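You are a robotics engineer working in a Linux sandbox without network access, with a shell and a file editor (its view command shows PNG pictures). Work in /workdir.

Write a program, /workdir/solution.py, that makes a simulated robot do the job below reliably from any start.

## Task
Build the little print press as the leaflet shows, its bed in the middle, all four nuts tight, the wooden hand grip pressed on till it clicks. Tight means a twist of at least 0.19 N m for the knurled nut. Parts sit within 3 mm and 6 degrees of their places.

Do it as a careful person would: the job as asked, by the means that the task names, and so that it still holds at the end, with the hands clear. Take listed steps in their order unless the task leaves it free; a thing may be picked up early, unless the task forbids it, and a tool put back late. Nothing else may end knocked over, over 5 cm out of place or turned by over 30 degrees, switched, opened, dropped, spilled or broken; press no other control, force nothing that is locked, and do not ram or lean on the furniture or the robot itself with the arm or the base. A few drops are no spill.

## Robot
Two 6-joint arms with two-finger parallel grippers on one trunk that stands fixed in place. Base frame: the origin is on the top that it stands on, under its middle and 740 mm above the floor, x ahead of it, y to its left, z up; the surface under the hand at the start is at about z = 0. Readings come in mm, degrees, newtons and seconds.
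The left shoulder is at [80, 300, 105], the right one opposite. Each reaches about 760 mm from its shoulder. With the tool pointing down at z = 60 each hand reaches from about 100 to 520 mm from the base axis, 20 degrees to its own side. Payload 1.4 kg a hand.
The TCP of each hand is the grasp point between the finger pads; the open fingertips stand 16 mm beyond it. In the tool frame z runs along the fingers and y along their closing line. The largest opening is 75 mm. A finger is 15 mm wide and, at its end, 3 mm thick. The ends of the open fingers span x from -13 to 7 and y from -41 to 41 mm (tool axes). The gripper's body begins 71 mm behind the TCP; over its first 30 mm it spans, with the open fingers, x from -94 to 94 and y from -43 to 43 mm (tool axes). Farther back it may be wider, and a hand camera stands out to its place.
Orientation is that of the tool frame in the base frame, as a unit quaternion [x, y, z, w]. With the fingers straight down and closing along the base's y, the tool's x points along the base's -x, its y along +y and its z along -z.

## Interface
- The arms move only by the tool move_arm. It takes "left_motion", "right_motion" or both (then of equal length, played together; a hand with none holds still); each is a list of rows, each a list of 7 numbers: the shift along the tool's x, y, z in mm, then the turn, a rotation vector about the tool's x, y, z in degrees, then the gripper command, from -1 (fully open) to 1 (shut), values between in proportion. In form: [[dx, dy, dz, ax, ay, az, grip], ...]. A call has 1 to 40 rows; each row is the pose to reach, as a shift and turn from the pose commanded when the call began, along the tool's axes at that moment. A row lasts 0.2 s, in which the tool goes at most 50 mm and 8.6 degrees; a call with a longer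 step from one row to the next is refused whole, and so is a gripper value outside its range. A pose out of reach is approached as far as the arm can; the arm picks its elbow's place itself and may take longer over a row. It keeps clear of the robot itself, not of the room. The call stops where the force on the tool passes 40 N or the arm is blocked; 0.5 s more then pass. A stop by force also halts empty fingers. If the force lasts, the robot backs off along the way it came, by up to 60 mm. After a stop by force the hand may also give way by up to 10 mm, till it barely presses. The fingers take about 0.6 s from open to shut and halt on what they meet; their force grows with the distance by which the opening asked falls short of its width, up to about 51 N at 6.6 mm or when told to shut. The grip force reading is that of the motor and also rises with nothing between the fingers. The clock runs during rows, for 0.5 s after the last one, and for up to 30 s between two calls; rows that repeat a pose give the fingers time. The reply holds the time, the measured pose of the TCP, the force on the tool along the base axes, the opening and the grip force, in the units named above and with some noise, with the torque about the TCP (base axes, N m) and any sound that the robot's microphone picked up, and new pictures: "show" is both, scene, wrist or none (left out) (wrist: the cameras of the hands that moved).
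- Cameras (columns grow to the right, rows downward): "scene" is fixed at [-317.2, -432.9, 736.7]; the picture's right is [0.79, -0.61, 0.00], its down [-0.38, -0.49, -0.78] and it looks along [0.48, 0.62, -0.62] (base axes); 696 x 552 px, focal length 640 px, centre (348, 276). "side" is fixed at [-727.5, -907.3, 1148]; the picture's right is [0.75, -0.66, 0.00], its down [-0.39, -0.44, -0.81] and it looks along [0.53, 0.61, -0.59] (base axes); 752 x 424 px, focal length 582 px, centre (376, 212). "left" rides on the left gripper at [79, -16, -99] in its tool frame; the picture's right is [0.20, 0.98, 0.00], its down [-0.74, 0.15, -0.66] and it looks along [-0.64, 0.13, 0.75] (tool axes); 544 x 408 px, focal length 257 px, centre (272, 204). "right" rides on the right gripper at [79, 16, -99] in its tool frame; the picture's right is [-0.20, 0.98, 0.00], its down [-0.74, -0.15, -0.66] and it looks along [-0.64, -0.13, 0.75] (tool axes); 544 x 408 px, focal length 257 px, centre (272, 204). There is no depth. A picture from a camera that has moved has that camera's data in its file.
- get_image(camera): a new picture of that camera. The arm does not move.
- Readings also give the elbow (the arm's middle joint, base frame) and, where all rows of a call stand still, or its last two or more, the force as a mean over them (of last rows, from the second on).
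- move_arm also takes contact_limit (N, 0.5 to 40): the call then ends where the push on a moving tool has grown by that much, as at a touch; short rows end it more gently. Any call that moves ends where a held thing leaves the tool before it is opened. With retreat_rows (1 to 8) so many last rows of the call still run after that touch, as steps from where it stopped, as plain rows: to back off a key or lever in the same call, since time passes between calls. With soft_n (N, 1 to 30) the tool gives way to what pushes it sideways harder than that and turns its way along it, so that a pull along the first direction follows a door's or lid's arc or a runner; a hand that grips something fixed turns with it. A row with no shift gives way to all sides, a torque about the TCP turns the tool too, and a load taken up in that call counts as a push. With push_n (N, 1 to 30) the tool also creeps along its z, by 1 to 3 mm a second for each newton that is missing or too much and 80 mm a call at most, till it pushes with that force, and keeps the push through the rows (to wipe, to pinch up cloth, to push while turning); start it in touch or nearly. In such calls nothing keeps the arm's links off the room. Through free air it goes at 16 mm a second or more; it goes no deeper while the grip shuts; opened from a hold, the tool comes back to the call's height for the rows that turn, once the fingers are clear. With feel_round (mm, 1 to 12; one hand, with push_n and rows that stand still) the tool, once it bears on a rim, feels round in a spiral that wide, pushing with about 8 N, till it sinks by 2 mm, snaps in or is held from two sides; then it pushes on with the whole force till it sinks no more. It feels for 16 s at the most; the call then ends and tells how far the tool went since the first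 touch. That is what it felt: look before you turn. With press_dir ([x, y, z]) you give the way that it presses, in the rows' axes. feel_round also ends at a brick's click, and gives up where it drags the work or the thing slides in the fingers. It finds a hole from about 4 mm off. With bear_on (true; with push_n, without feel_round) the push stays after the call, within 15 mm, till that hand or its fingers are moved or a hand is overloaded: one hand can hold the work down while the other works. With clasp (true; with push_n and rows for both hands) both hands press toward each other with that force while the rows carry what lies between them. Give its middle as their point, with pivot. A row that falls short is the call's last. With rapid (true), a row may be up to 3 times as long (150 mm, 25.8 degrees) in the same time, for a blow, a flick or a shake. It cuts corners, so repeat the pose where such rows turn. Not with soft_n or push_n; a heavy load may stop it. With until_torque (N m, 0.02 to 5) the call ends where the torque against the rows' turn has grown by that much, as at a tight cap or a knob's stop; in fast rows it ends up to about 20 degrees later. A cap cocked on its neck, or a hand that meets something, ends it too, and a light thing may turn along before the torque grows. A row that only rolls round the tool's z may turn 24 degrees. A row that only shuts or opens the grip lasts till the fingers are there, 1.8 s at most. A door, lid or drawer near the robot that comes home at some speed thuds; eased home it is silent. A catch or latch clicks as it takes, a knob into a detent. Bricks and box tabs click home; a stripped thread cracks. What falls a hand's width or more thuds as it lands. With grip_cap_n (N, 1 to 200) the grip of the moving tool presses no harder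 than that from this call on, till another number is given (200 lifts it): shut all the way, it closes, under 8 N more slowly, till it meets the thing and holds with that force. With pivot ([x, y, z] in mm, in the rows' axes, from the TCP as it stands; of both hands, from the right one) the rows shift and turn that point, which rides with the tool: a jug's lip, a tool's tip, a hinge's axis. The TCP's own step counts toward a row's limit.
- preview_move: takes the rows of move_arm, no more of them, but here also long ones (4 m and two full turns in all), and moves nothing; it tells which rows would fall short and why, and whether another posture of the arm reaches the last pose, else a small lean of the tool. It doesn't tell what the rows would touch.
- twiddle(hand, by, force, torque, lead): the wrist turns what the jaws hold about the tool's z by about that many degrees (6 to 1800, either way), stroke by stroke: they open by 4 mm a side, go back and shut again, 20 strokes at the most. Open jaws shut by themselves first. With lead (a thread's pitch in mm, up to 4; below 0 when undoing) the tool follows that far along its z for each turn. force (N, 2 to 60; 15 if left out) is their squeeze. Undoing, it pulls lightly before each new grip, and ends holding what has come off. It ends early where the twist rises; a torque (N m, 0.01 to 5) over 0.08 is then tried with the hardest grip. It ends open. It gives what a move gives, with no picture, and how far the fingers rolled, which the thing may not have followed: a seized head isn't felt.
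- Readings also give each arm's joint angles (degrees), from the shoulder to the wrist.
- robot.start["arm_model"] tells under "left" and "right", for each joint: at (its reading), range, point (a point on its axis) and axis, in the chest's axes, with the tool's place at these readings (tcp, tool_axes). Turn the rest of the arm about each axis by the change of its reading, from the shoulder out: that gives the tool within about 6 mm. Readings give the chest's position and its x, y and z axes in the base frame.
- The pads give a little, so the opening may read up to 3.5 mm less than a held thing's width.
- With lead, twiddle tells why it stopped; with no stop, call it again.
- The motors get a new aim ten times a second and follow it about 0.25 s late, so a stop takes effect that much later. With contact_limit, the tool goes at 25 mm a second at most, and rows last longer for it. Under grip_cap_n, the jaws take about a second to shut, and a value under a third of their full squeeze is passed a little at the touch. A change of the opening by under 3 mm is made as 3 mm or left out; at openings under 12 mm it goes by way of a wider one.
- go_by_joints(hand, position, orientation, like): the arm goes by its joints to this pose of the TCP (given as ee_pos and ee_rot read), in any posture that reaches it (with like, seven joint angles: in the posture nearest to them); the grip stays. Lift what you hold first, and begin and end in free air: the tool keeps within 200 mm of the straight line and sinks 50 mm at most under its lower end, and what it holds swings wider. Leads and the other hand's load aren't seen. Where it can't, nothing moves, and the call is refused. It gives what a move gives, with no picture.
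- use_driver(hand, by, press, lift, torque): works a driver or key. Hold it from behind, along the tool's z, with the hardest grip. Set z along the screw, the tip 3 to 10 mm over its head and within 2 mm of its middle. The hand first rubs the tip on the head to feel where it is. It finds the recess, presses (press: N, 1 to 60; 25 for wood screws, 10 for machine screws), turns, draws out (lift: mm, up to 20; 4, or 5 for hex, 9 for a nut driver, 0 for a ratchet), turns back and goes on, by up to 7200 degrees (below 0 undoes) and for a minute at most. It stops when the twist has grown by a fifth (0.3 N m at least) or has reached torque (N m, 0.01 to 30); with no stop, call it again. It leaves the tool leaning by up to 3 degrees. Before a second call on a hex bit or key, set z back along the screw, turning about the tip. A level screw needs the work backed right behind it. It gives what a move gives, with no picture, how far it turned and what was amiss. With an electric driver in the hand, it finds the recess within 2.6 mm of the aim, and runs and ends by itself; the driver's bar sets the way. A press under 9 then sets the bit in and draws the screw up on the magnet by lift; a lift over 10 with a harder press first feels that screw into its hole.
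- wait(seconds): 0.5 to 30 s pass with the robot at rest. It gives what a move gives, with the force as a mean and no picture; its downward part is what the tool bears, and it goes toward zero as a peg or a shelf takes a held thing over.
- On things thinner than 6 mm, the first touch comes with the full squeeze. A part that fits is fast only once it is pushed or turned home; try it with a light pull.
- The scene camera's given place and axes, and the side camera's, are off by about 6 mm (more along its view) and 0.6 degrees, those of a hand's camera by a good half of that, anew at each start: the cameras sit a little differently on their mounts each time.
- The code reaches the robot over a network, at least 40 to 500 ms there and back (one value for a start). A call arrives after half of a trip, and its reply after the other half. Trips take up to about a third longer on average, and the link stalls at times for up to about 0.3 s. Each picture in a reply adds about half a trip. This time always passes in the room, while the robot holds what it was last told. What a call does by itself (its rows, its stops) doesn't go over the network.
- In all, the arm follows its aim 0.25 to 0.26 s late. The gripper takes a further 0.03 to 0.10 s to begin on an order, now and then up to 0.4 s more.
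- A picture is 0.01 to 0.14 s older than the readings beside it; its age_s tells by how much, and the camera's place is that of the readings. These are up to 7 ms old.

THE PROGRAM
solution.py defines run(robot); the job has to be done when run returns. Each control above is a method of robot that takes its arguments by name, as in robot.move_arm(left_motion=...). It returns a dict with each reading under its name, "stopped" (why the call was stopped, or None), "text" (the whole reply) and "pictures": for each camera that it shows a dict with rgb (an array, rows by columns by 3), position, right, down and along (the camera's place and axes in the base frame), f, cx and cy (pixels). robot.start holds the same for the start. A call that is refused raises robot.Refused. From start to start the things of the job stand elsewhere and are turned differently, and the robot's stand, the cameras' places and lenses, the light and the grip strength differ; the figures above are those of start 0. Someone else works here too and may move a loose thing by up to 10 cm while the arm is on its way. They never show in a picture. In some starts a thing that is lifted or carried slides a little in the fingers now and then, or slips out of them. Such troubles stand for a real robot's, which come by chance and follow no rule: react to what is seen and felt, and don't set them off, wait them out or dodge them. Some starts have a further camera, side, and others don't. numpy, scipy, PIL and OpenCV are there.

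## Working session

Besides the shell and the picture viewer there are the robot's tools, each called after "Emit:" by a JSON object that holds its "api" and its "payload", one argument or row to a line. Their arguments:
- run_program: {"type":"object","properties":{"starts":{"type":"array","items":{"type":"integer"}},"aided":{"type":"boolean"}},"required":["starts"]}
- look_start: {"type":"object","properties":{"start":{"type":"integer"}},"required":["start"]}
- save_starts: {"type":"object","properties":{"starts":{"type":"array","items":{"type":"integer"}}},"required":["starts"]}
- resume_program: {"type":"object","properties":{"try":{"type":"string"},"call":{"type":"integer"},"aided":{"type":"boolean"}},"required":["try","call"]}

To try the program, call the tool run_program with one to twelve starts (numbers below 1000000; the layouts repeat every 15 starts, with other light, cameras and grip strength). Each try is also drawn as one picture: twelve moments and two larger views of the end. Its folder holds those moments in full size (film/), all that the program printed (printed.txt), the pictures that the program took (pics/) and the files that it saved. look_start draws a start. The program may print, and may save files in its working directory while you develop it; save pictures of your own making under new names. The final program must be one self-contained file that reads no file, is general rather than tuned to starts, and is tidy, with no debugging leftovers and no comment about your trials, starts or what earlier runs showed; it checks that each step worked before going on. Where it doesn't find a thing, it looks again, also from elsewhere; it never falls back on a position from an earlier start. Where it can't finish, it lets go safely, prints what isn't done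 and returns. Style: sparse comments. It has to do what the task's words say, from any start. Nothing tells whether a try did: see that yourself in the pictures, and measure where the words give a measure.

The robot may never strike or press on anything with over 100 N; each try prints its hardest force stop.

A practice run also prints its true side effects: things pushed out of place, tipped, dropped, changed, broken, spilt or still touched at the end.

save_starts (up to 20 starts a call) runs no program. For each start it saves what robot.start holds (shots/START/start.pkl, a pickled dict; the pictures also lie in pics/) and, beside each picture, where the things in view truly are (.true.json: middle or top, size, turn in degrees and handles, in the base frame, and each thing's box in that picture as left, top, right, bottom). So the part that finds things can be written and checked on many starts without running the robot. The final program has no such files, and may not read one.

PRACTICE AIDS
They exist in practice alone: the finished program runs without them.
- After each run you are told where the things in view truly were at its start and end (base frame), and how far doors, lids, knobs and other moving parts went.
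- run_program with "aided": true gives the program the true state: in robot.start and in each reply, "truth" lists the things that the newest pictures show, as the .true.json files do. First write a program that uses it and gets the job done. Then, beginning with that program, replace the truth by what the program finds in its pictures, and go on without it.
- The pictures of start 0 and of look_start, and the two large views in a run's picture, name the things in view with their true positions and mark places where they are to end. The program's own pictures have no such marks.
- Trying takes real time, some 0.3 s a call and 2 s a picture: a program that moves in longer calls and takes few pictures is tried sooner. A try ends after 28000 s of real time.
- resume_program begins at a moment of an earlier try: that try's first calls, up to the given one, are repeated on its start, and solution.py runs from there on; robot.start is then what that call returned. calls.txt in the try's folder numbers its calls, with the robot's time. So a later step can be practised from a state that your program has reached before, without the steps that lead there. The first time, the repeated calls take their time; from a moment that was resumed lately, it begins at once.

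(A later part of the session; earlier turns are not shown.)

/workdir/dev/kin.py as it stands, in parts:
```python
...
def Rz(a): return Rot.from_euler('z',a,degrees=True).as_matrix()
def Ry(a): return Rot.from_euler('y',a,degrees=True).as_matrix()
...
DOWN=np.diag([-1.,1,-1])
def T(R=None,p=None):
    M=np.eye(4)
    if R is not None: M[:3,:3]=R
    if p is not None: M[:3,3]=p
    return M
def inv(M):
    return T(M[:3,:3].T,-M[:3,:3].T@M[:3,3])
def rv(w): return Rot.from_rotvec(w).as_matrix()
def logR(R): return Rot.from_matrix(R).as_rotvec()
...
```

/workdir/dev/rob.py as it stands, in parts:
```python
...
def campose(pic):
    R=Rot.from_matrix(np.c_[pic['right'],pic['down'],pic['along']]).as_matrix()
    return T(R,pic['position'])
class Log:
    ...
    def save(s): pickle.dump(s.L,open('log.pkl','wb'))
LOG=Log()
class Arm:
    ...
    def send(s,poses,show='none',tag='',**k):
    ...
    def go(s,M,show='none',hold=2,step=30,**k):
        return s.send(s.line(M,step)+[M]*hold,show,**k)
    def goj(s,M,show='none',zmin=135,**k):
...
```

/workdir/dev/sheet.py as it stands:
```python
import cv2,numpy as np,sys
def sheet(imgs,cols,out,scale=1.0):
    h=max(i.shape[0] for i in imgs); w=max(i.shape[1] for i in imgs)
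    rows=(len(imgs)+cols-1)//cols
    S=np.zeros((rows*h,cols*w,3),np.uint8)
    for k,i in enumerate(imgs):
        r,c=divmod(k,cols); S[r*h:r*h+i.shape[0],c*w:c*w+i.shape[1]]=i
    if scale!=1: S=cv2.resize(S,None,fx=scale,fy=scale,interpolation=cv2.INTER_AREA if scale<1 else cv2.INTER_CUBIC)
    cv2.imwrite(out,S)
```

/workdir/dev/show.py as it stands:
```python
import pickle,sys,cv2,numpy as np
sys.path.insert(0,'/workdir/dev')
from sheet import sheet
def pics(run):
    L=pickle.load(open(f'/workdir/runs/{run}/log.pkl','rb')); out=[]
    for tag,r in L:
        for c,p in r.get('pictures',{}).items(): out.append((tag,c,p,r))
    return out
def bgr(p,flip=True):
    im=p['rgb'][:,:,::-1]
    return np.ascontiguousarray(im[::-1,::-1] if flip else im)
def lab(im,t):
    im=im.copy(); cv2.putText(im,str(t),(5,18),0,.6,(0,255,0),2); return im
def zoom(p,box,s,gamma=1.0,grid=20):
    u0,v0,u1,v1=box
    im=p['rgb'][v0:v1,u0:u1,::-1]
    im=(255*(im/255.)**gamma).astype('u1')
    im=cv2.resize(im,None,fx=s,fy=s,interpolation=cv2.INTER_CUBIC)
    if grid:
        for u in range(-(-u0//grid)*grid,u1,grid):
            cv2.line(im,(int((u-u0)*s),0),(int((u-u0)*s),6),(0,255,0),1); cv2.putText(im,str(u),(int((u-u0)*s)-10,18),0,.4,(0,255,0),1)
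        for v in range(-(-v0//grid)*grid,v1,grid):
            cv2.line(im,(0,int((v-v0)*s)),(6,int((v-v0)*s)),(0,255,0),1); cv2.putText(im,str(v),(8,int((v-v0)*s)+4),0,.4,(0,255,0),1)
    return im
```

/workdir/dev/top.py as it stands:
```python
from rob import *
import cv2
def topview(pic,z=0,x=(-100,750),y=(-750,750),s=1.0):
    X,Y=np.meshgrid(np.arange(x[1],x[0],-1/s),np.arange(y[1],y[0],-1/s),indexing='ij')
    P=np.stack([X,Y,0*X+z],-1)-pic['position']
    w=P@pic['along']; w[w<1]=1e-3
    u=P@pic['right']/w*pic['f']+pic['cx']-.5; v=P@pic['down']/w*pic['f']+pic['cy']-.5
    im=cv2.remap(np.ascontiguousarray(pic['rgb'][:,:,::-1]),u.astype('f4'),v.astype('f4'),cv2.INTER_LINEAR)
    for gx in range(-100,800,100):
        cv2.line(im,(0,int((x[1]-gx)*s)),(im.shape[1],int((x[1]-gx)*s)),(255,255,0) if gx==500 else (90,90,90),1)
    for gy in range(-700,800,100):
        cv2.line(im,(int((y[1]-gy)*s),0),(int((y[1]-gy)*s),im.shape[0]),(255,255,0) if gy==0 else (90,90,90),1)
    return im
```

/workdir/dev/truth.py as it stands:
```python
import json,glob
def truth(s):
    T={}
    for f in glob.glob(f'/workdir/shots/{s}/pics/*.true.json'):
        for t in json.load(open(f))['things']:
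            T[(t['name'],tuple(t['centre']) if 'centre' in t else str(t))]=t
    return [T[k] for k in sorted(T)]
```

View /workdir/v/a.png

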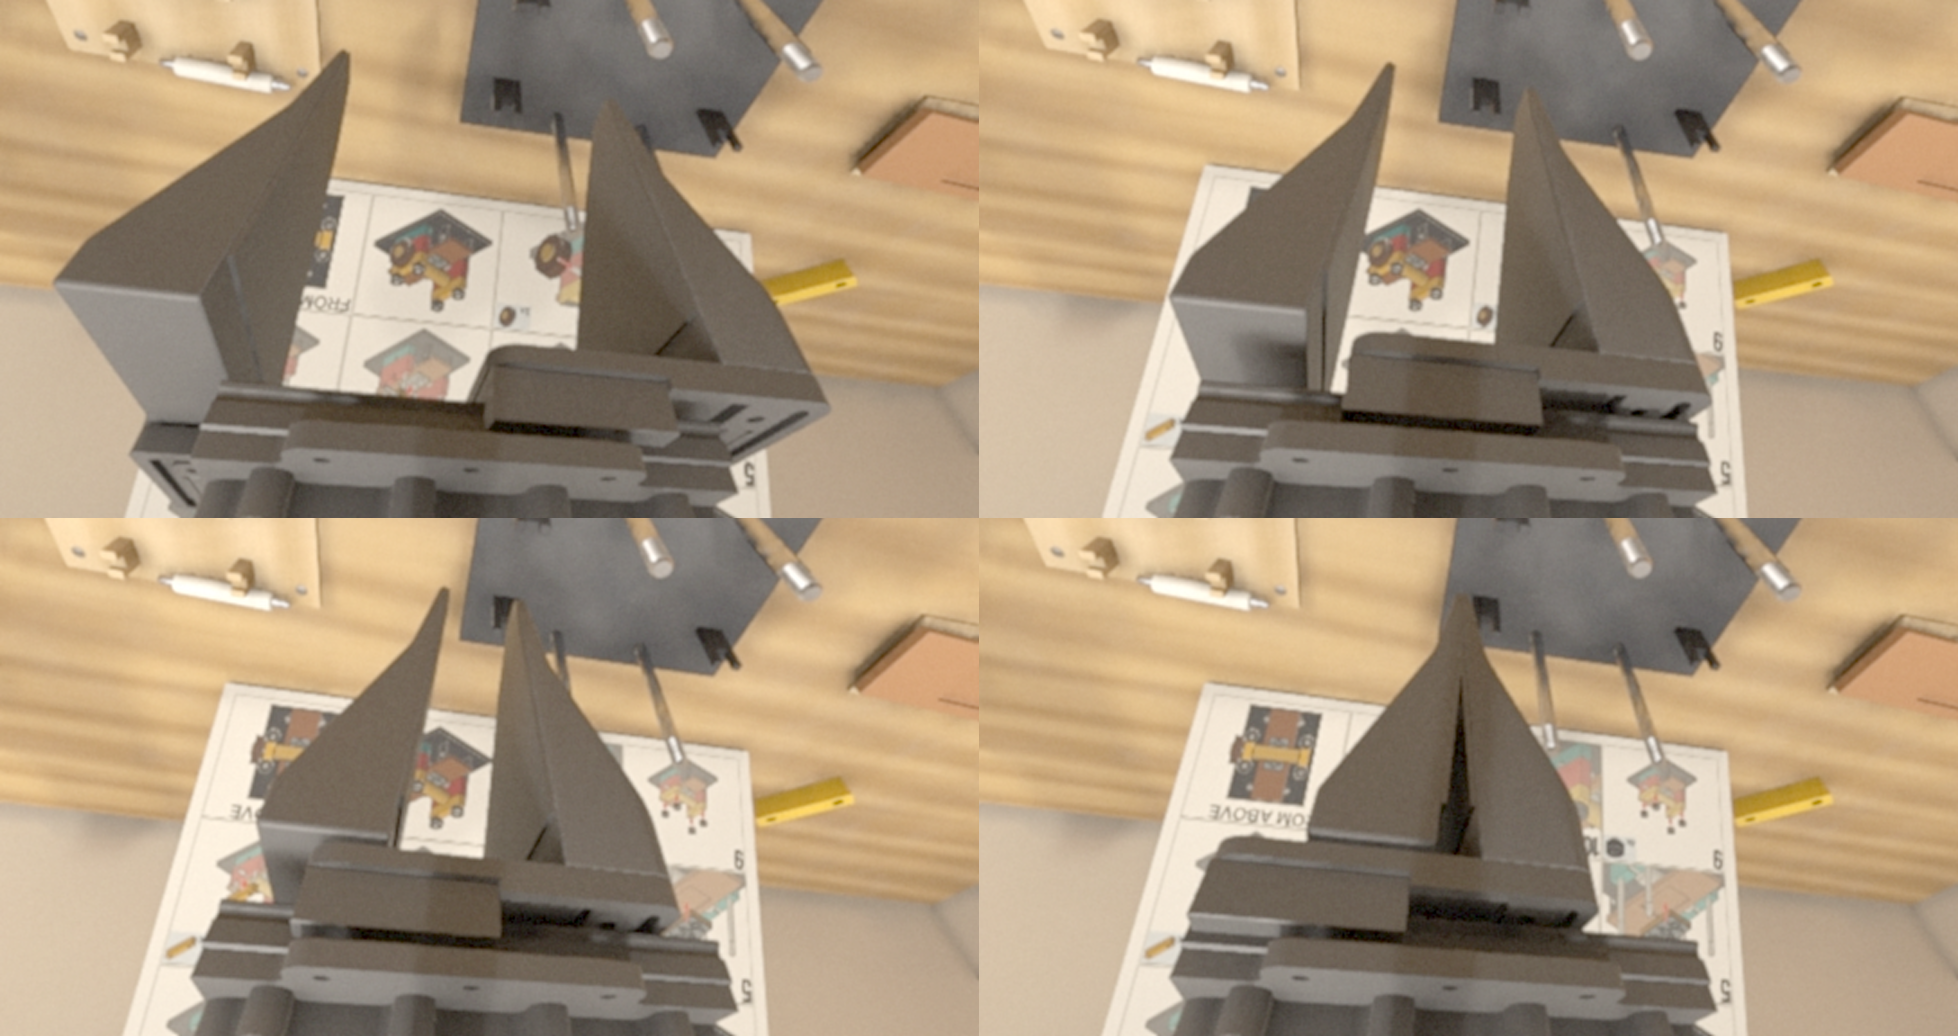

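```bash
cd /workdir; python3 -c "
import sys; sys.path.insert(0,'dev')
from show import *
from rob import *
P=pics('005_start13')
r=P[10][3]; p=P[10][2]
X=inv(T(Rot.from_quat(r['left_ee_rot']).as_matrix(),r['left_ee_pos']))@campose(p); print(X)
def tri(sg,obs):
    A=[];b=[]
    for gap,(u,v) in obs.items():
        u=u/1.8; v=v/1.8+120
        d=X[:3,:3]@np.array([(u-272)/256.7,(v-204)/256.7,1]); d/=np.linalg.norm(d)
        o=X[:3,3]-np.array([0,sg*gap/2,0]); M=np.eye(3)-np.outer(d,d); A.append(M); b.append(M@o)
    A=np.vstack(A); b=np.hstack(b); x=np.linalg.lstsq(A,b,rcond=None)[0]; return x,np.abs(A@x-b).max().round(2)
print('tipA',tri(-1,{75:(344,51),38:(412,63),19:(443,69),0:(477,76)}))
print('outtopA',tri(-1,{75:(55,284),38:(192,294),19:(260,304)}))
print('intopA',tri(-1,{75:(200,292),38:(328,309),19:(391,319),0:(460,327)}))
print('shoulderA',tri(-1,{75:(85,241),38:(207,260)}))
print('kneeA',tri(-1,{75:(303,100),38:(378,115),19:(410,122)}))
print('tipB',tri(1,{75:(605,100),38:(549,87),19:(516,82)}))
print('outtopB',tri(1,{75:(829,407),38:(731,400),19:(680,395),0:(617,392)}))
print('sliderB',tri(1,{75:(492,350),38:(378,337),19:(320,327),0:(247,322)}))
cv2.imwrite('v/a.png',np.hstack([zoom(P[17][2],(170,20,430,340),3,0.55),zoom(P[15][2],(200,20,400,340),3,0.55),zoom(P[19][2],(200,20,430,340),3,0.55)])[::-1,::-1])
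for i in (15,17,19):
    r=P[i][3]; print(r.keys() if i==15 else '')
"
```

```text
[[  0.2   -0.74  -0.64  79.11]
 [  0.98   0.15   0.13 -15.57]
 [  0.    -0.66   0.75 -98.85]
 [  0.     0.     0.     1.  ]]
tipA (array([ 8.72, -4.78, 16.12]), np.float64(0.34))
outtopA (array([  9.97, -27.31, -61.3 ]), np.float64(0.26))
intopA (array([ 13.25,  -6.93, -62.98]), np.float64(0.58))
shoulderA (array([  8.09, -29.  , -53.28]), np.float64(0.31))
kneeA (array([  1.82, -11.18,  -0.73]), np.float64(0.57))
tipB (array([ 7.52, -2.04, 17.92]), np.float64(0.45))
outtopB (array([  9.33,  19.69, -68.96]), np.float64(0.5))
sliderB (array([  7.83, -37.6 , -63.43]), np.float64(0.61))
dict_keys(['stopped', 'text', 'taken', 'pictures'])
```

View /workdir/v/a.png

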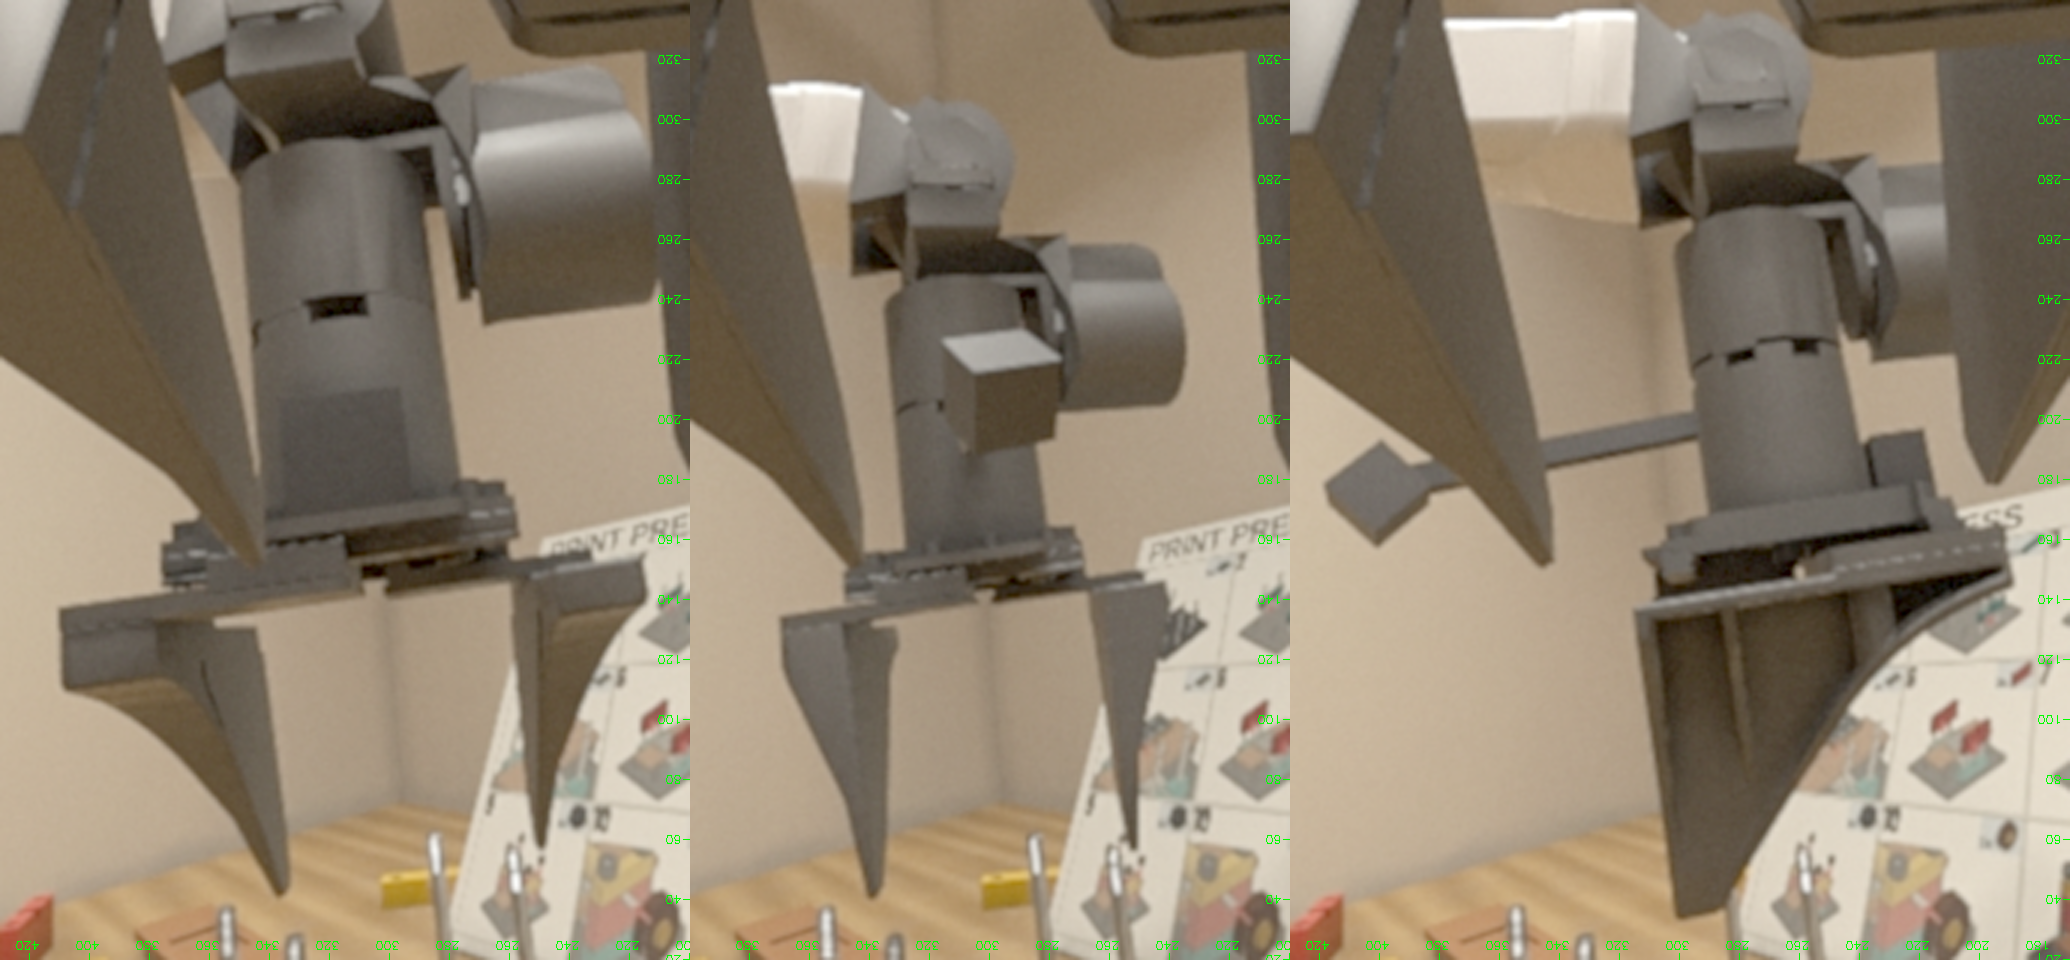

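```bash
cd /workdir
python3 -c "
import sys; sys.path.insert(0,'dev')
from show import *
from rob import *
P=pics('005_start13')
def proj(C,X):
    Y=(X-C[:3,3])@C[:3,:3]; return Y[:,:2]/Y[:,2:]*256.7+[272,204]
ims=[]
for i in (0,1,2,4,5,8):
    p=P[i][2]; C=campose(p); im=bgr(p,False)
    B=T(Rz(-178),[339,238,0]); X=np.array([[70,90,10],[-70,90,10],[-70,-90,10],[70,-90,10.]])@B[:3,:3].T+B[:3,3]
    cv2.polylines(im,[np.int32(proj(C,X))],True,(0,255,0)); ims.append(im[:280])
sheet(ims,3,'v/a.png')
sheet([zoom(P[1][2],(140,0,400,240),3.5,0.6),zoom(P[8][2],(140,0,400,240),3.5,0.6)],2,'v/b.png')
"
```

```text
(no output)
```

View /workdir/v/a.png

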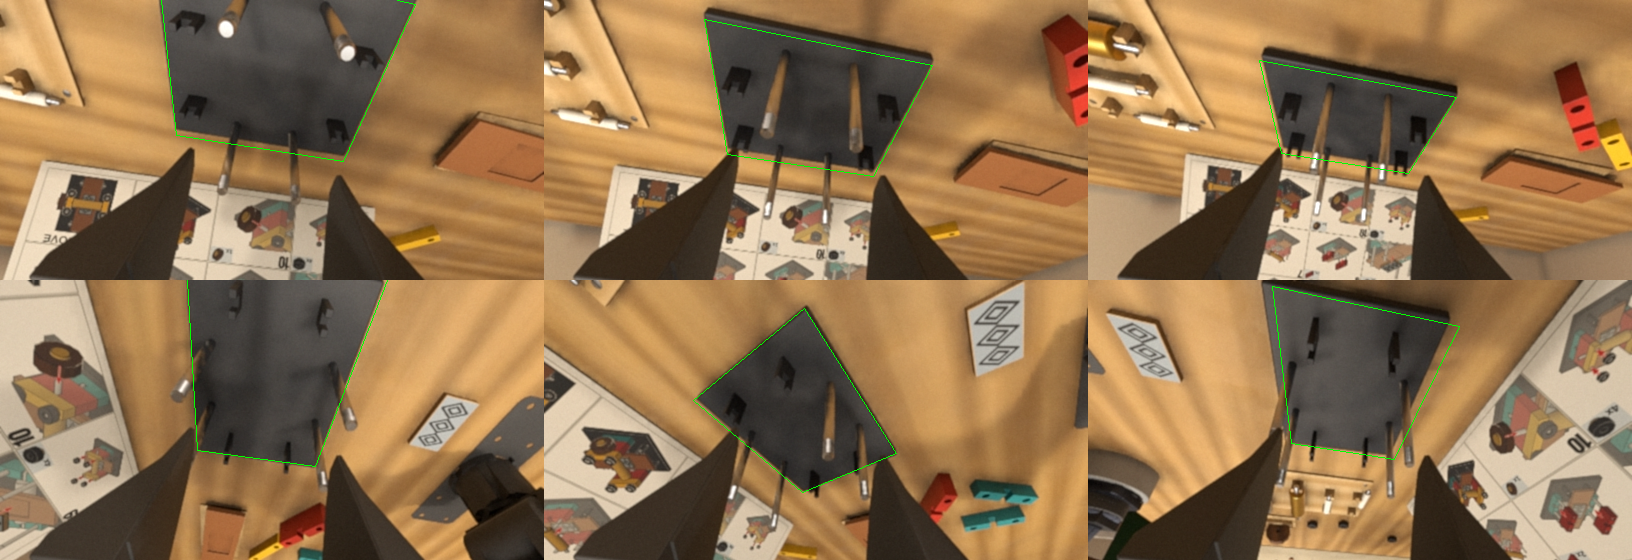

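View /workdir/v/b.png

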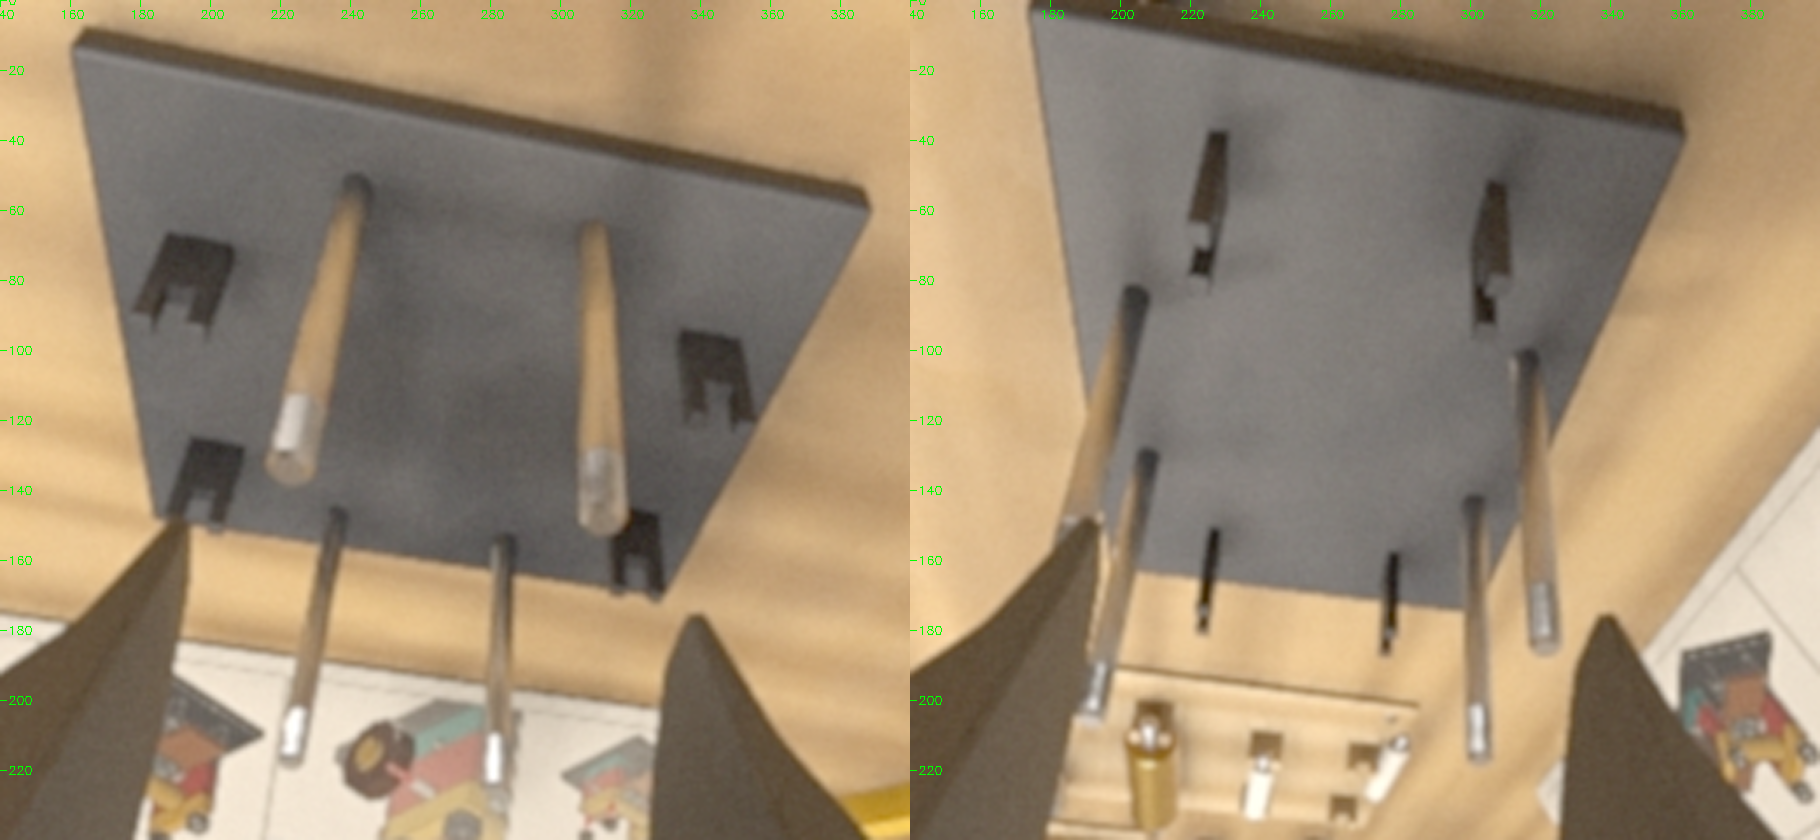

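```bash
cd /workdir; cat > dev/fit0.py <<'E'
import numpy as np, cv2
from kin import *
from rob import campose
F=256.7
class Shape:
    def __init__(s): s.lines=[]; s.circles=[]; s.limbs=[]; s.boxes=[]; s.cyls=[]
    def box(s,lo,hi,edges=True,step=4,tag='',skip_bottom=False):
        lo=np.array(lo,float); hi=np.array(hi,float); s.boxes.append((lo,hi))
        if edges:
            for a in range(3):
                b,c=(a+1)%3,(a+2)%3
                for i in (lo,hi):
                    for j in (lo,hi):
                        p=lo.copy(); p[b]=i[b]; p[c]=j[c]; q=p.copy(); q[a]=hi[a]
                        s.line(p,q,step,tag)
    def line(s,p,q,step=4,tag=''):
        s.lines.append((np.array(p,float),np.array(q,float),step,tag))
    def circle(s,c,ax,r,n=12,tag=''): s.circles.append((np.array(c,float),ax,r,n,tag))
    def cyl(s,c,ax,r,a,b,n=10,tag='',limb=True):
        c=np.array(c,float); s.cyls.append((c,ax,r,a,b))
        if limb: s.limbs.append((c,ax,r,a,b,n,tag))
    def samples(s,eye,counts=None):
        P=[];D=[];G=[];cs=[]
        for k,(p,q,step,tag) in enumerate(s.lines):
            L=np.linalg.norm(q-p); n=max(1,int(L/step)) if counts is None else counts[k]; cs.append(n)
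            t=(np.arange(n)+.5)/n; P.append(p+t[:,None]*(q-p)); D.append(np.tile((q-p)/L,(n,1))); G+=[tag]*n
        I=np.eye(3)
        for c,ax,r,n,tag in s.circles:
            a=(np.arange(n)+.5)*2*np.pi/n; u,v=I[(ax+1)%3],I[(ax+2)%3]
            P.append(c+r*(np.cos(a)[:,None]*u+np.sin(a)[:,None]*v)); D.append(-np.sin(a)[:,None]*u+np.cos(a)[:,None]*v); G+=[tag]*n
        for c,ax,r,a,b,n,tag in s.limbs:
            e=eye-c; e[ax]=0; d=np.linalg.norm(e); e/=d; w=np.cross(I[ax],e); k=min(1,r/d)
            t=a+(np.arange(n)+.5)/n*(b-a)
            for sg in (1,-1):
                P.append(c+r*(k*e+sg*np.sqrt(1-k*k)*w)+t[:,None]*I[ax]); D.append(np.tile(I[ax],(n,1))); G+=[tag]*n
        return np.vstack(P),np.vstack(D),np.array(G),cs
    def hides(s,eye,P,m=0.25):
        d=P-eye; d[np.abs(d)<1e-9]=1e-9; hid=np.zeros(len(P),bool)
        for lo,hi in s.boxes:
            a=(lo+m-eye)/d; b=(hi-m-eye)/d
            t0=np.minimum(a,b).max(1); t1=np.maximum(a,b).min(1); hid|=(t0<t1)&(t0<1)&(t1>0)
        for c,ax,r,a,b in s.cyls:
            o=eye-c; k=[i for i in range(3) if i!=ax]
            A=(d[:,k]**2).sum(1); B=d[:,k]@o[k]; Cc=o[k]@o[k]-(r-m)**2; q=B*B-A*Cc; ok=q>0; q=np.sqrt(np.maximum(q,0))
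            ta=(a+m-o[ax])/d[:,ax]; tb=(b-m-o[ax])/d[:,ax]
            t0=np.maximum((-B-q)/A,np.minimum(ta,tb)); t1=np.minimum((-B+q)/A,np.maximum(ta,tb)); hid|=ok&(t0<t1)&(t0<1)&(t1>0)
        return hid
def proj(M,P):
    Y=P@M[:3,:3].T+M[:3,3]; return Y[:,:2]/Y[:,2:]*F+[271.5,203.5]
def gmask(X,gap,grow=5):
    m=np.zeros((408,544),np.uint8); Mi=inv(X)
    for sg in (1,-1):
        pts=[]
        rings=[(16,7.5,-6,3),(-1,7.5,-17,7.5),(-17,8,-27,13),(-38,9,-46,20),(-53,9,-67,25),(-66,10,-93,24)]
        for (z0,a0,b0,t0),(z1,a1,b1,t1) in zip(rings,rings[1:]):
            p=np.array([[x,sg*(gap/2+t),z] for z,a,b,tt in ((z0,a0,b0,t0),(z1,a1,b1,t1)) for x in (a,b) for t in (0,tt)])
            cv2.fillConvexPoly(m,cv2.convexHull(np.int32(np.round(proj(Mi,p)))),1)
    p=np.array([[x,y,z] for x in (9,-93) for y in (-50,50) for z in (-63,-90)]); cv2.fillConvexPoly(m,cv2.convexHull(np.int32(np.round(proj(Mi,p)))),1)
    return cv2.dilate(m,np.ones((2*grow+1,2*grow+1),np.uint8))>0
def profiles(img,uv,nrm,R):
    t=np.arange(-R-1,R+1.01,0.5); tan=nrm[:,::-1]*[1,-1]; acc=0
    for k in (-1,0,1):
        Q=uv[:,None]+t[None,:,None]*nrm[:,None]+k*tan[:,None]
        acc=acc+cv2.remap(img,Q[...,0].astype('f4'),Q[...,1].astype('f4'),cv2.INTER_CUBIC,borderMode=cv2.BORDER_REPLICATE)
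    g=np.linalg.norm(acc[:,2:]-acc[:,:-2],axis=2)/3
    return t[1:-1],g
def match(img,uv,nrm,R,thr=4):
    t,g=profiles(img,uv,nrm,R)
    pk=(g[:,1:-1]>=g[:,:-2])&(g[:,1:-1]>g[:,2:])&(g[:,1:-1]>thr)
    sc=np.where(pk,np.sqrt(g[:,1:-1])*np.exp(-.5*(t[1:-1]/(R*.8))**2),0); i=sc.argmax(1)+1; r=np.arange(len(uv))
    a,b,c=g[r,i-1],g[r,i],g[r,i+1]; off=t[i]+.5*.5*(a-c)/np.minimum(a-2*b+c,-1e-6)
    return off,b,sc.max(1)>0
def step(M,x): return T(rv(x[3:]),x[:3])@M if False else M@T(rv(x[3:]),x[:3])
def observe(shape,M,img,mask,R,others=()):
    eye=inv(M)[:3,3]; P,D,G,cs=shape.samples(eye); uv=proj(M,P); tg=proj(M,P+.1*D)-uv; ln=np.linalg.norm(tg,axis=1); tg/=ln[:,None]+1e-9; n=tg[:,::-1]*[1,-1]
    ok=(uv[:,0]>3)&(uv[:,0]<540)&(uv[:,1]>3)&(uv[:,1]<404)&~shape.hides(eye,P)&(ln>0.02)
    ok[ok]&=~mask[uv[ok,1].round().astype(int),uv[ok,0].round().astype(int)]
    idx=np.where(ok)[0]; off,st,f=match(img,uv[idx],n[idx],R)
    idx=idx[f]; return dict(idx=idx,tgt=uv[idx]+off[f,None]*n[idx],n=n[idx],w=np.minimum(1,np.sqrt(st[f]/25)),cs=cs,G=G[idx],all=uv[ok])
def resid(shape,M,o):
    P=shape.samples(inv(M)[:3,3],o['cs'])[0][o['idx']]; return ((proj(M,P)-o['tgt'])*o['n']).sum(1)
def bundle(make,par,free,views,ranges=(8,6,4,3,2,2,1.5,1.5),prior=(8,.06),tags=None):
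    """views: dicts with img, mask, M (object->camera), M0"""
    par=dict(par)
    for R in ranges:
        sh=make(par); obs=[observe(sh,v['M'],v['img'],v['mask'],R) for v in views]
        for it in range(2):
            nP=len(free); N=nP+6*len(views); H=np.eye(N)*1e-6; g=np.zeros(N); H[:nP,:nP]+=np.eye(nP)*.3
            sh=make(par); shp=[make({**par,k:par[k]+.05}) for k in free]
            for j,(v,o) in enumerate(zip(views,obs)):
                r=resid(sh,v['M'],o); J=np.zeros((len(r),N))
                for k in range(nP): J[:,k]=(resid(shp[k],v['M'],o)-r)/.05
                for k in range(6):
                    x=np.zeros(6); x[k]=1e-2 if k<3 else 1e-4; J[:,nP+6*j+k]=(resid(sh,step(v['M'],x),o)-r)/x[k]
                w=o['w']**2/(1+(r/(R/4))**2)**2
                if tags: w*=np.isin(o['G'],tags)
                H+=J.T@(w[:,None]*J)/.3**2; g+=J.T@(w*r)/.3**2
                E=inv(v['M0'])@v['M']; e=np.r_[E[:3,3],logR(E[:3,:3])]; W=1/np.repeat(prior,3)**2; sl=slice(nP+6*j,nP+6*j+6); H[sl,sl]+=np.diag(W); g[sl]+=W*e
                v['o']=o; v['r']=r
            x=-np.linalg.solve(H,g)
            for k,name in enumerate(free): par[name]+=x[k]
            for j,v in enumerate(views): v['M']=step(v['M'],x[nP+6*j:nP+6*j+6])
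    return par
def mkview(p,r,side,O,gap=75):
    C=campose(p); X=inv(T(Rot.from_quat(r[side+'_ee_rot']).as_matrix(),r[side+'_ee_pos']))@C
    M=inv(C)@O
    return dict(img=cv2.GaussianBlur(p['rgb'].astype('f4'),(0,0),.5),mask=gmask(X,gap,8),M=M,M0=M.copy(),p=p,r_=r,X=X,C=C)
def draw(shape,v,s=3,gamma=.7,pad=12,box=None):
    eye=inv(v['M'])[:3,3]; P,D,G,cs=shape.samples(eye); uv=proj(v['M'],P[~shape.hides(eye,P)])
    if box is None: box=np.r_[np.maximum(uv.min(0)-pad,0),np.minimum(uv.max(0)+pad,[544,408])].astype(int)
    im=(255*(v['p']['rgb'][box[1]:box[3],box[0]:box[2],::-1]/255.)**gamma).astype('u1'); im=cv2.resize(im,None,fx=s,fy=s,interpolation=cv2.INTER_CUBIC)
    for q in uv: cv2.circle(im,tuple(np.int32(np.round(((q+.5-box[:2])*s-.5)*16))),12,(0,255,0),-1,cv2.LINE_AA,4)
    return im
E
cat > dev/mbase.py <<'E'
from fit0 import *
from show import *
np.set_printoptions(precision=2,suppress=True,linewidth=170)
def base(p):
    s=Shape(); t=p['t']; s.box([-70,-90,0],[70,90,t],step=5,tag='plate')
    for k,(sx,sy) in enumerate(((1,1),(1,-1),(-1,1),(-1,-1))):
        c=[sx*p['px'],sy*p['py'],0]; h=p['h%d'%k]
        s.cyl(c,2,p['r'],t,h-12,12,'post'); s.cyl(c,2,p['r2'],h-12,h-1,3,'thread'); s.circle([c[0],c[1],h-1],2,p['r2'],10,'top')
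        x0,x1=sorted((sx*(p['fx']-p['ft']/2),sx*(p['fx']+p['ft']/2))); y=sy*p['fy']
        s.box([x0,y-p['fw'],t],[x1,y+p['fw'],p['fz']],False)
        for e in (1,-1):
            y0,y1=sorted((y+e*p['fs'],y+e*p['fw'])); s.box([x0,y0,t],[x1,y1,p['fh']],False)
            for x in (x0,x1):
                s.line([x,y+e*p['fw'],t],[x,y+e*p['fw'],p['fh']],4,'fork'); s.line([x,y+e*p['fs'],p['fz']],[x,y+e*p['fs'],p['fh']],4,'fork'); s.line([x,y0,p['fh']],[x,y1,p['fh']],3,'fork')
        for x in (x0,x1): s.line([x,y-p['fs'],p['fz']],[x,y+p['fs'],p['fz']],3,'fork'); s.line([x,y-p['fw'],t],[x,y+p['fw'],t],4,'fork')
    return s
if __name__=='__main__':
    P=pics('005_start13'); O=T(Rz(-178),[339,238,0])
    V=[mkview(p,r,c,O) for t,c,p,r in P if t=='base']
    par=dict(t=10,px=50,py=28,r=4,r2=4,h0=109,h1=109,h2=109,h3=109,fx=33,ft=4,fy=68,fw=8,fs=3.5,fz=35,fh=45)
    par=bundle(base,par,['t'],V,tags=['plate'],ranges=(12,8,6,4,3,2,2))
    print(par['t'])
    from rob import ray
    def tri(obs):
        A=[];b=[]
        for i,(u,v) in obs.items():
            C=inv(V[i]['M']); d=C[:3,:3]@np.array([(u-272)/F,(v-204)/F,1]); d/=np.linalg.norm(d); M=np.eye(3)-np.outer(d,d); A.append(M); b.append(M@C[:3,3])
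        A=np.vstack(A); b=np.hstack(b); x=np.linalg.lstsq(A,b,rcond=None)[0]; return x,np.abs(A@x-b).max().round(2)
    print(tri({1:(223,133),8:(321,184)}),tri({1:(312,148),8:(302,215)}))
    def onz(i,u,v,z):
        C=inv(V[i]['M']); d=C[:3,:3]@np.array([(u-272)/F,(v-204)/F,1]); return C[:3,3]+d*(z-C[2,3])/d[2]
    for uv in ((242,54),(310,66),(236,147),(284,154),(188,66),(207,70),(334,95),(351,97)): print(uv,onz(1,*uv,par['t']))
    for uv in ((228,37),(307,52),(227,151),(278,158)): print(uv,onz(8,*uv,par['t']))
    pickle.dump(V,open('/workdir/v/V13.pkl','wb'))
    sheet([draw(base(par),V[i],2.5) for i in (1,4,5)],3,'/workdir/v/a.png')
E
cd dev; python3 mbase.py
```

```text
0.000562894216358034
(array([-58.94,  51.21,  20.34]), np.float64(21.81)) (array([  3.52, -27.38, 104.99]), np.float64(32.14))
(242, 54) [52.28 28.28  0.  ]
(310, 66) [ 53.29 -28.5    0.  ]
(236, 147) [-54.01  28.84   0.  ]
(284, 154) [-53.07 -27.73   0.  ]
(188, 66) [33.48 73.6   0.  ]
(207, 70) [33.06 57.5   0.  ]
(334, 95) [ 31.73 -57.37   0.  ]
(351, 97) [ 32.84 -73.18   0.  ]
(228, 37) [ 40.44 -72.75   0.  ]
(307, 52) [-27.41 -72.09   0.  ]
(227, 151) [38.35 64.93  0.  ]
(278, 158) [-28.57  67.05   0.  ]
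```

```bash
cd /workdir/dev; cat > m2.py <<'E'
from mbase import *
P=pics('005_start13'); O=T(Rz(-178),[339,238,0])
V=[mkview(p,r,c,O) for t,c,p,r in P if t=='base']
par=dict(t=10,px=52,py=28,r=4,r2=4,h0=109,h1=109,h2=109,h3=109,fx=31,ft=4,fy=64,fw=8,fs=3.5,fz=32,fh=42)
par=bundle(base,par,[],V,tags=['plate'],ranges=(12,8,6,4,3,2,2))
par=bundle(base,par,['px','py','r'],V,tags=['plate','post'],ranges=(4,3,2,2))
par=bundle(base,par,['t','px','py','r','fx','fy','fw','fh','fz','fs','h0','h1','h2','h3'],V,ranges=(3,3,2,2,2,1.5,1.5),prior=(30,.2))
par=bundle(base,par,list(par),V,ranges=(2,2,1.5,1.5),prior=(30,.2))
print({k:round(float(v),2) for k,v in par.items()})
for v in V:
    Ct=O@inv(v['M']); Tt=Ct@inv(v['X']); Tr=v['C']@inv(v['X']); E=inv(Tr)@Tt
    print('world dp',Tt[:3,3]-Tr[:3,3],'drot',np.degrees(logR(Tt[:3,:3]@Tr[:3,:3].T)),'tool',E[:3,3],np.degrees(logR(E[:3,:3])),len(v['r']),np.median(np.abs(v['r'])).round(2),np.array(v['r_']['left_joint angles'])[IDX])
pickle.dump(V,open('/workdir/v/V13.pkl','wb'))
sheet([draw(base(par),V[i],3) for i in (1,4,8)],3,'/workdir/v/a.png')
E
python3 m2.py
```

```text
{'t': 10.45, 'px': 52.51, 'py': 28.27, 'r': 3.83, 'r2': 3.98, 'h0': 107.9, 'h1': 108.34, 'h2': 109.94, 'h3': 108.53, 'fx': 31.51, 'ft': 4.17, 'fy': 65.47, 'fw': 8.17, 'fs': 3.64, 'fz': 31.45, 'fh': 44.65}
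world dp [0.9  1.92 0.67] drot [-0.13 -1.82 -0.01] tool [-0.95  1.92 -0.59] [ 0.12 -1.82  0.  ] 360 0.23 [11.4  8.1 89.4 77.3 90.9 11.1]
world dp [-0.75  1.34  1.72] drot [-0.26 -1.84 -0.04] tool [ 0.3   1.34 -1.85] [ 0.25 -1.84 -0.03] 429 0.16 [ 16.  -13.3 109.7  69.5  94.   15.4]
world dp [ -5.91 -12.47   2.49] drot [ 3.44 -1.18 -0.08] tool [  4.25 -12.53  -4.64] [-3.09 -1.15  1.54] 290 0.62 [ 25.7 -34.8 123.4  68.4 100.1  23.3]
world dp [-2.24  1.09  0.46] drot [ 0.14 -1.7  -0.22] tool [ 0.78  2.35 -0.53] [ 1.11 -1.31  0.11] 412 0.24 [12.5  2.4 96.  78.6 94.6 57. ]
world dp [-4.96 -0.87  1.5 ] drot [-0.19 -1.43 -0.27] tool [ 0.76  4.96 -1.57] [1.45 0.18 0.15] 330 0.2 [ 10.7   2.8  95.4  82.6  94.8 100.4]
world dp [-2.91 -0.15  2.61] drot [-0.51 -1.11 -0.  ] tool [ 1.69  1.97 -2.93] [ 1.13 -0.42 -0.19] 399 0.28 [ 25.9  -4.1 101.8  79.3  99.1  70.9]
world dp [ 2.68 -1.38  0.56] drot [-0.43 -1.85 -0.31] tool [-2.92  0.89 -0.32] [-0.96 -1.62  0.39] 400 0.23 [ 12.6   2.1  96.1  77.8  87.5 -31.8]
world dp [-4.36  0.45 16.55] drot [ 1.4  -2.04  0.54] tool [ -0.91  -4.34 -16.54] [-2.09  1.39 -0.37] 213 0.42 [ 14.3   3.3  94.8  80.6  85.3 -75.4]
world dp [-12.53  -4.9   27.82] drot [ 5.62 -3.46  1.76] tool [-13.91 -12.54 -24.57] [-3.86  5.61 -0.5 ] 234 0.56 [ -6.6   2.9  94.8  84.5  70.6 -96.8]
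world dp [ 2.13 -5.39  1.13] drot [-0.55 -1.4  -0.02] tool [-4.09  4.19 -0.77] [-1.49  0.08  0.15] 388 0.21 [  10.5    0.6   97.5   83.5   84.9 -104.4]
```

View /workdir/v/a.png

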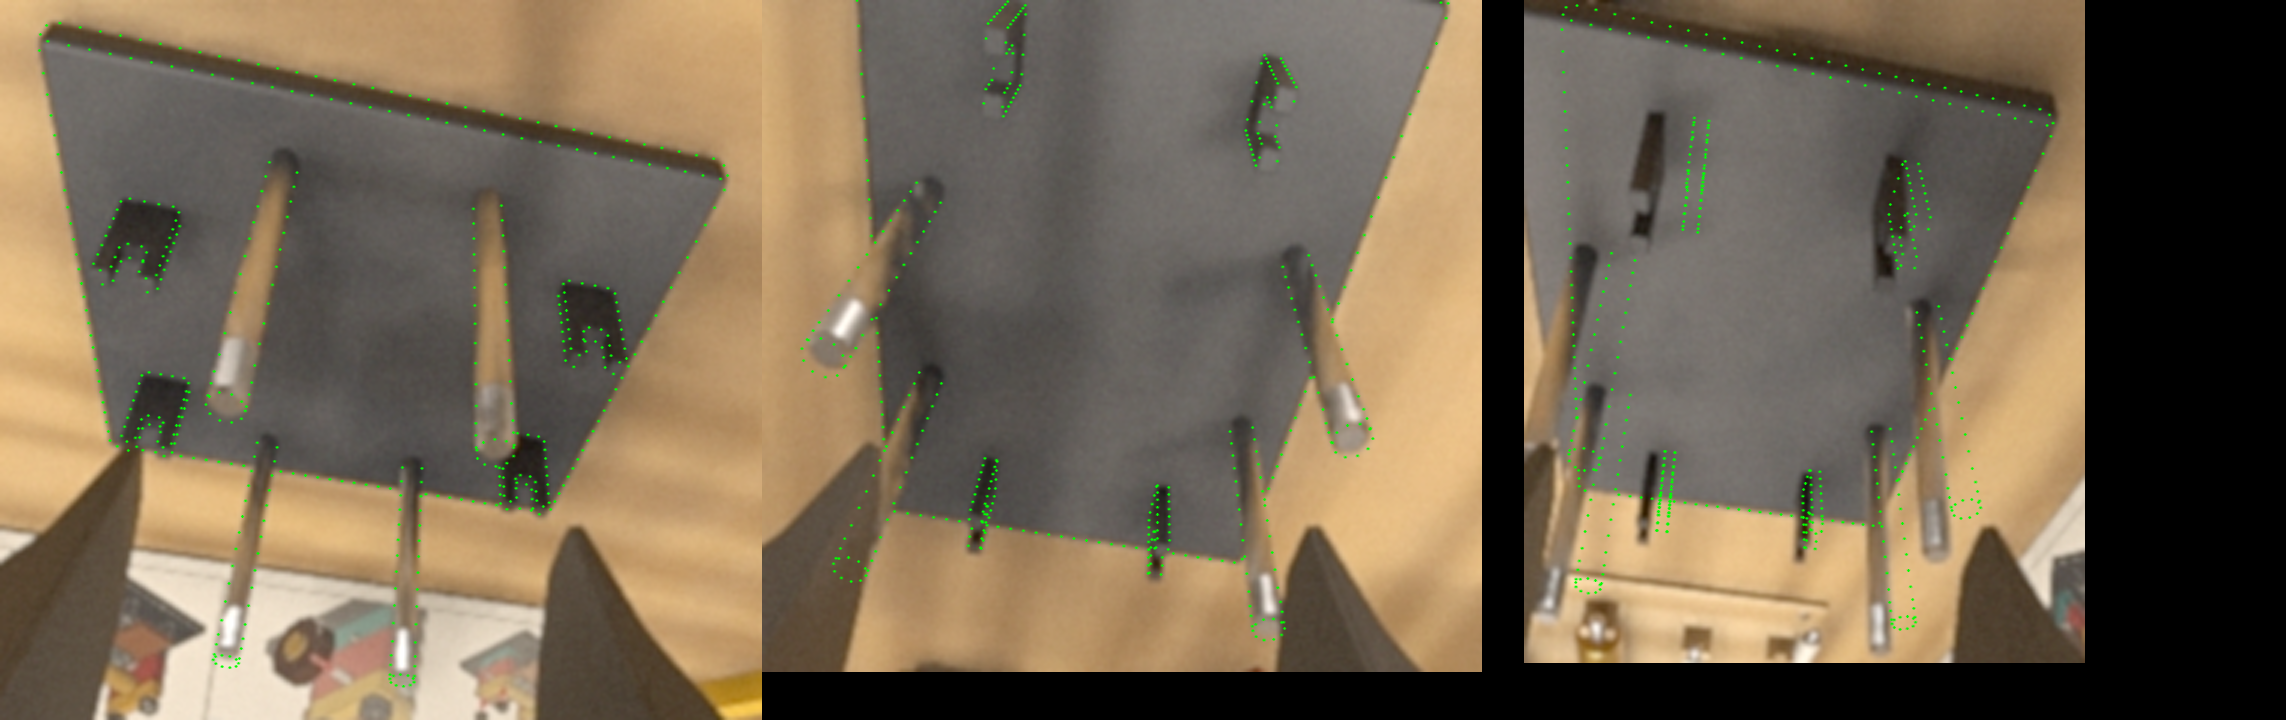

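```bash
cd /workdir
cat > solution.py <<'E'
import sys,time; sys.path.insert(0,'/workdir/dev')
from rob import *
def run(robot):
    t0=time.time()
    L=Arm(robot,'left')
    B=np.array([339,238,0.])
    L.go(T(Ry(-10)@DOWN,[360,300,160]))
    R=Rz(92)@DOWN
    p=B+[-2+5,65,0]
    L.goj(T(R,p+[0,0,150]),zmin=0,show='wrist',tag='above')
    L.go(T(R,p+[0,0,65]),show='wrist',tag='mid',step=15)
    L.go(T(R,p+[0,0,42]),show='wrist',tag='down',contact_limit=8)
    L.g=1; r=L.send([L.cmd]*5,show='wrist',tag='grip'); print(r['left_grasp_force'])
    for i in range(6):
        M=L.cmd.copy(); M[0,3]-=10; L.go(M,step=5,tag='drag')
    for i in range(2):
        M=L.cmd.copy(); M[0,3]+=6; L.go(M,step=5,tag='back')
    for i in range(5):
        M=T(p=B+[-48,0,0])@T(Rz(-8))@T(p=-(B+[-48,0,0]))@L.cmd; r=L.go(M,step=5,tag='turn'); print(r['left_moment'])
    for i in range(3):
        M=L.cmd.copy(); M[2,3]+=4; L.go(M,step=5,tag='lift')
    M=L.cmd.copy(); M[2,3]-=12; L.go(M,step=5,tag='lift')
    L.g=-1; L.send([L.cmd]*5,show='wrist',tag='open')
    M=L.cmd.copy(); M[2,3]=150; L.go(M,step=15,show='wrist')
    LOG.save(); print('real',time.time()-t0)
E
```

```text
(no output)
```

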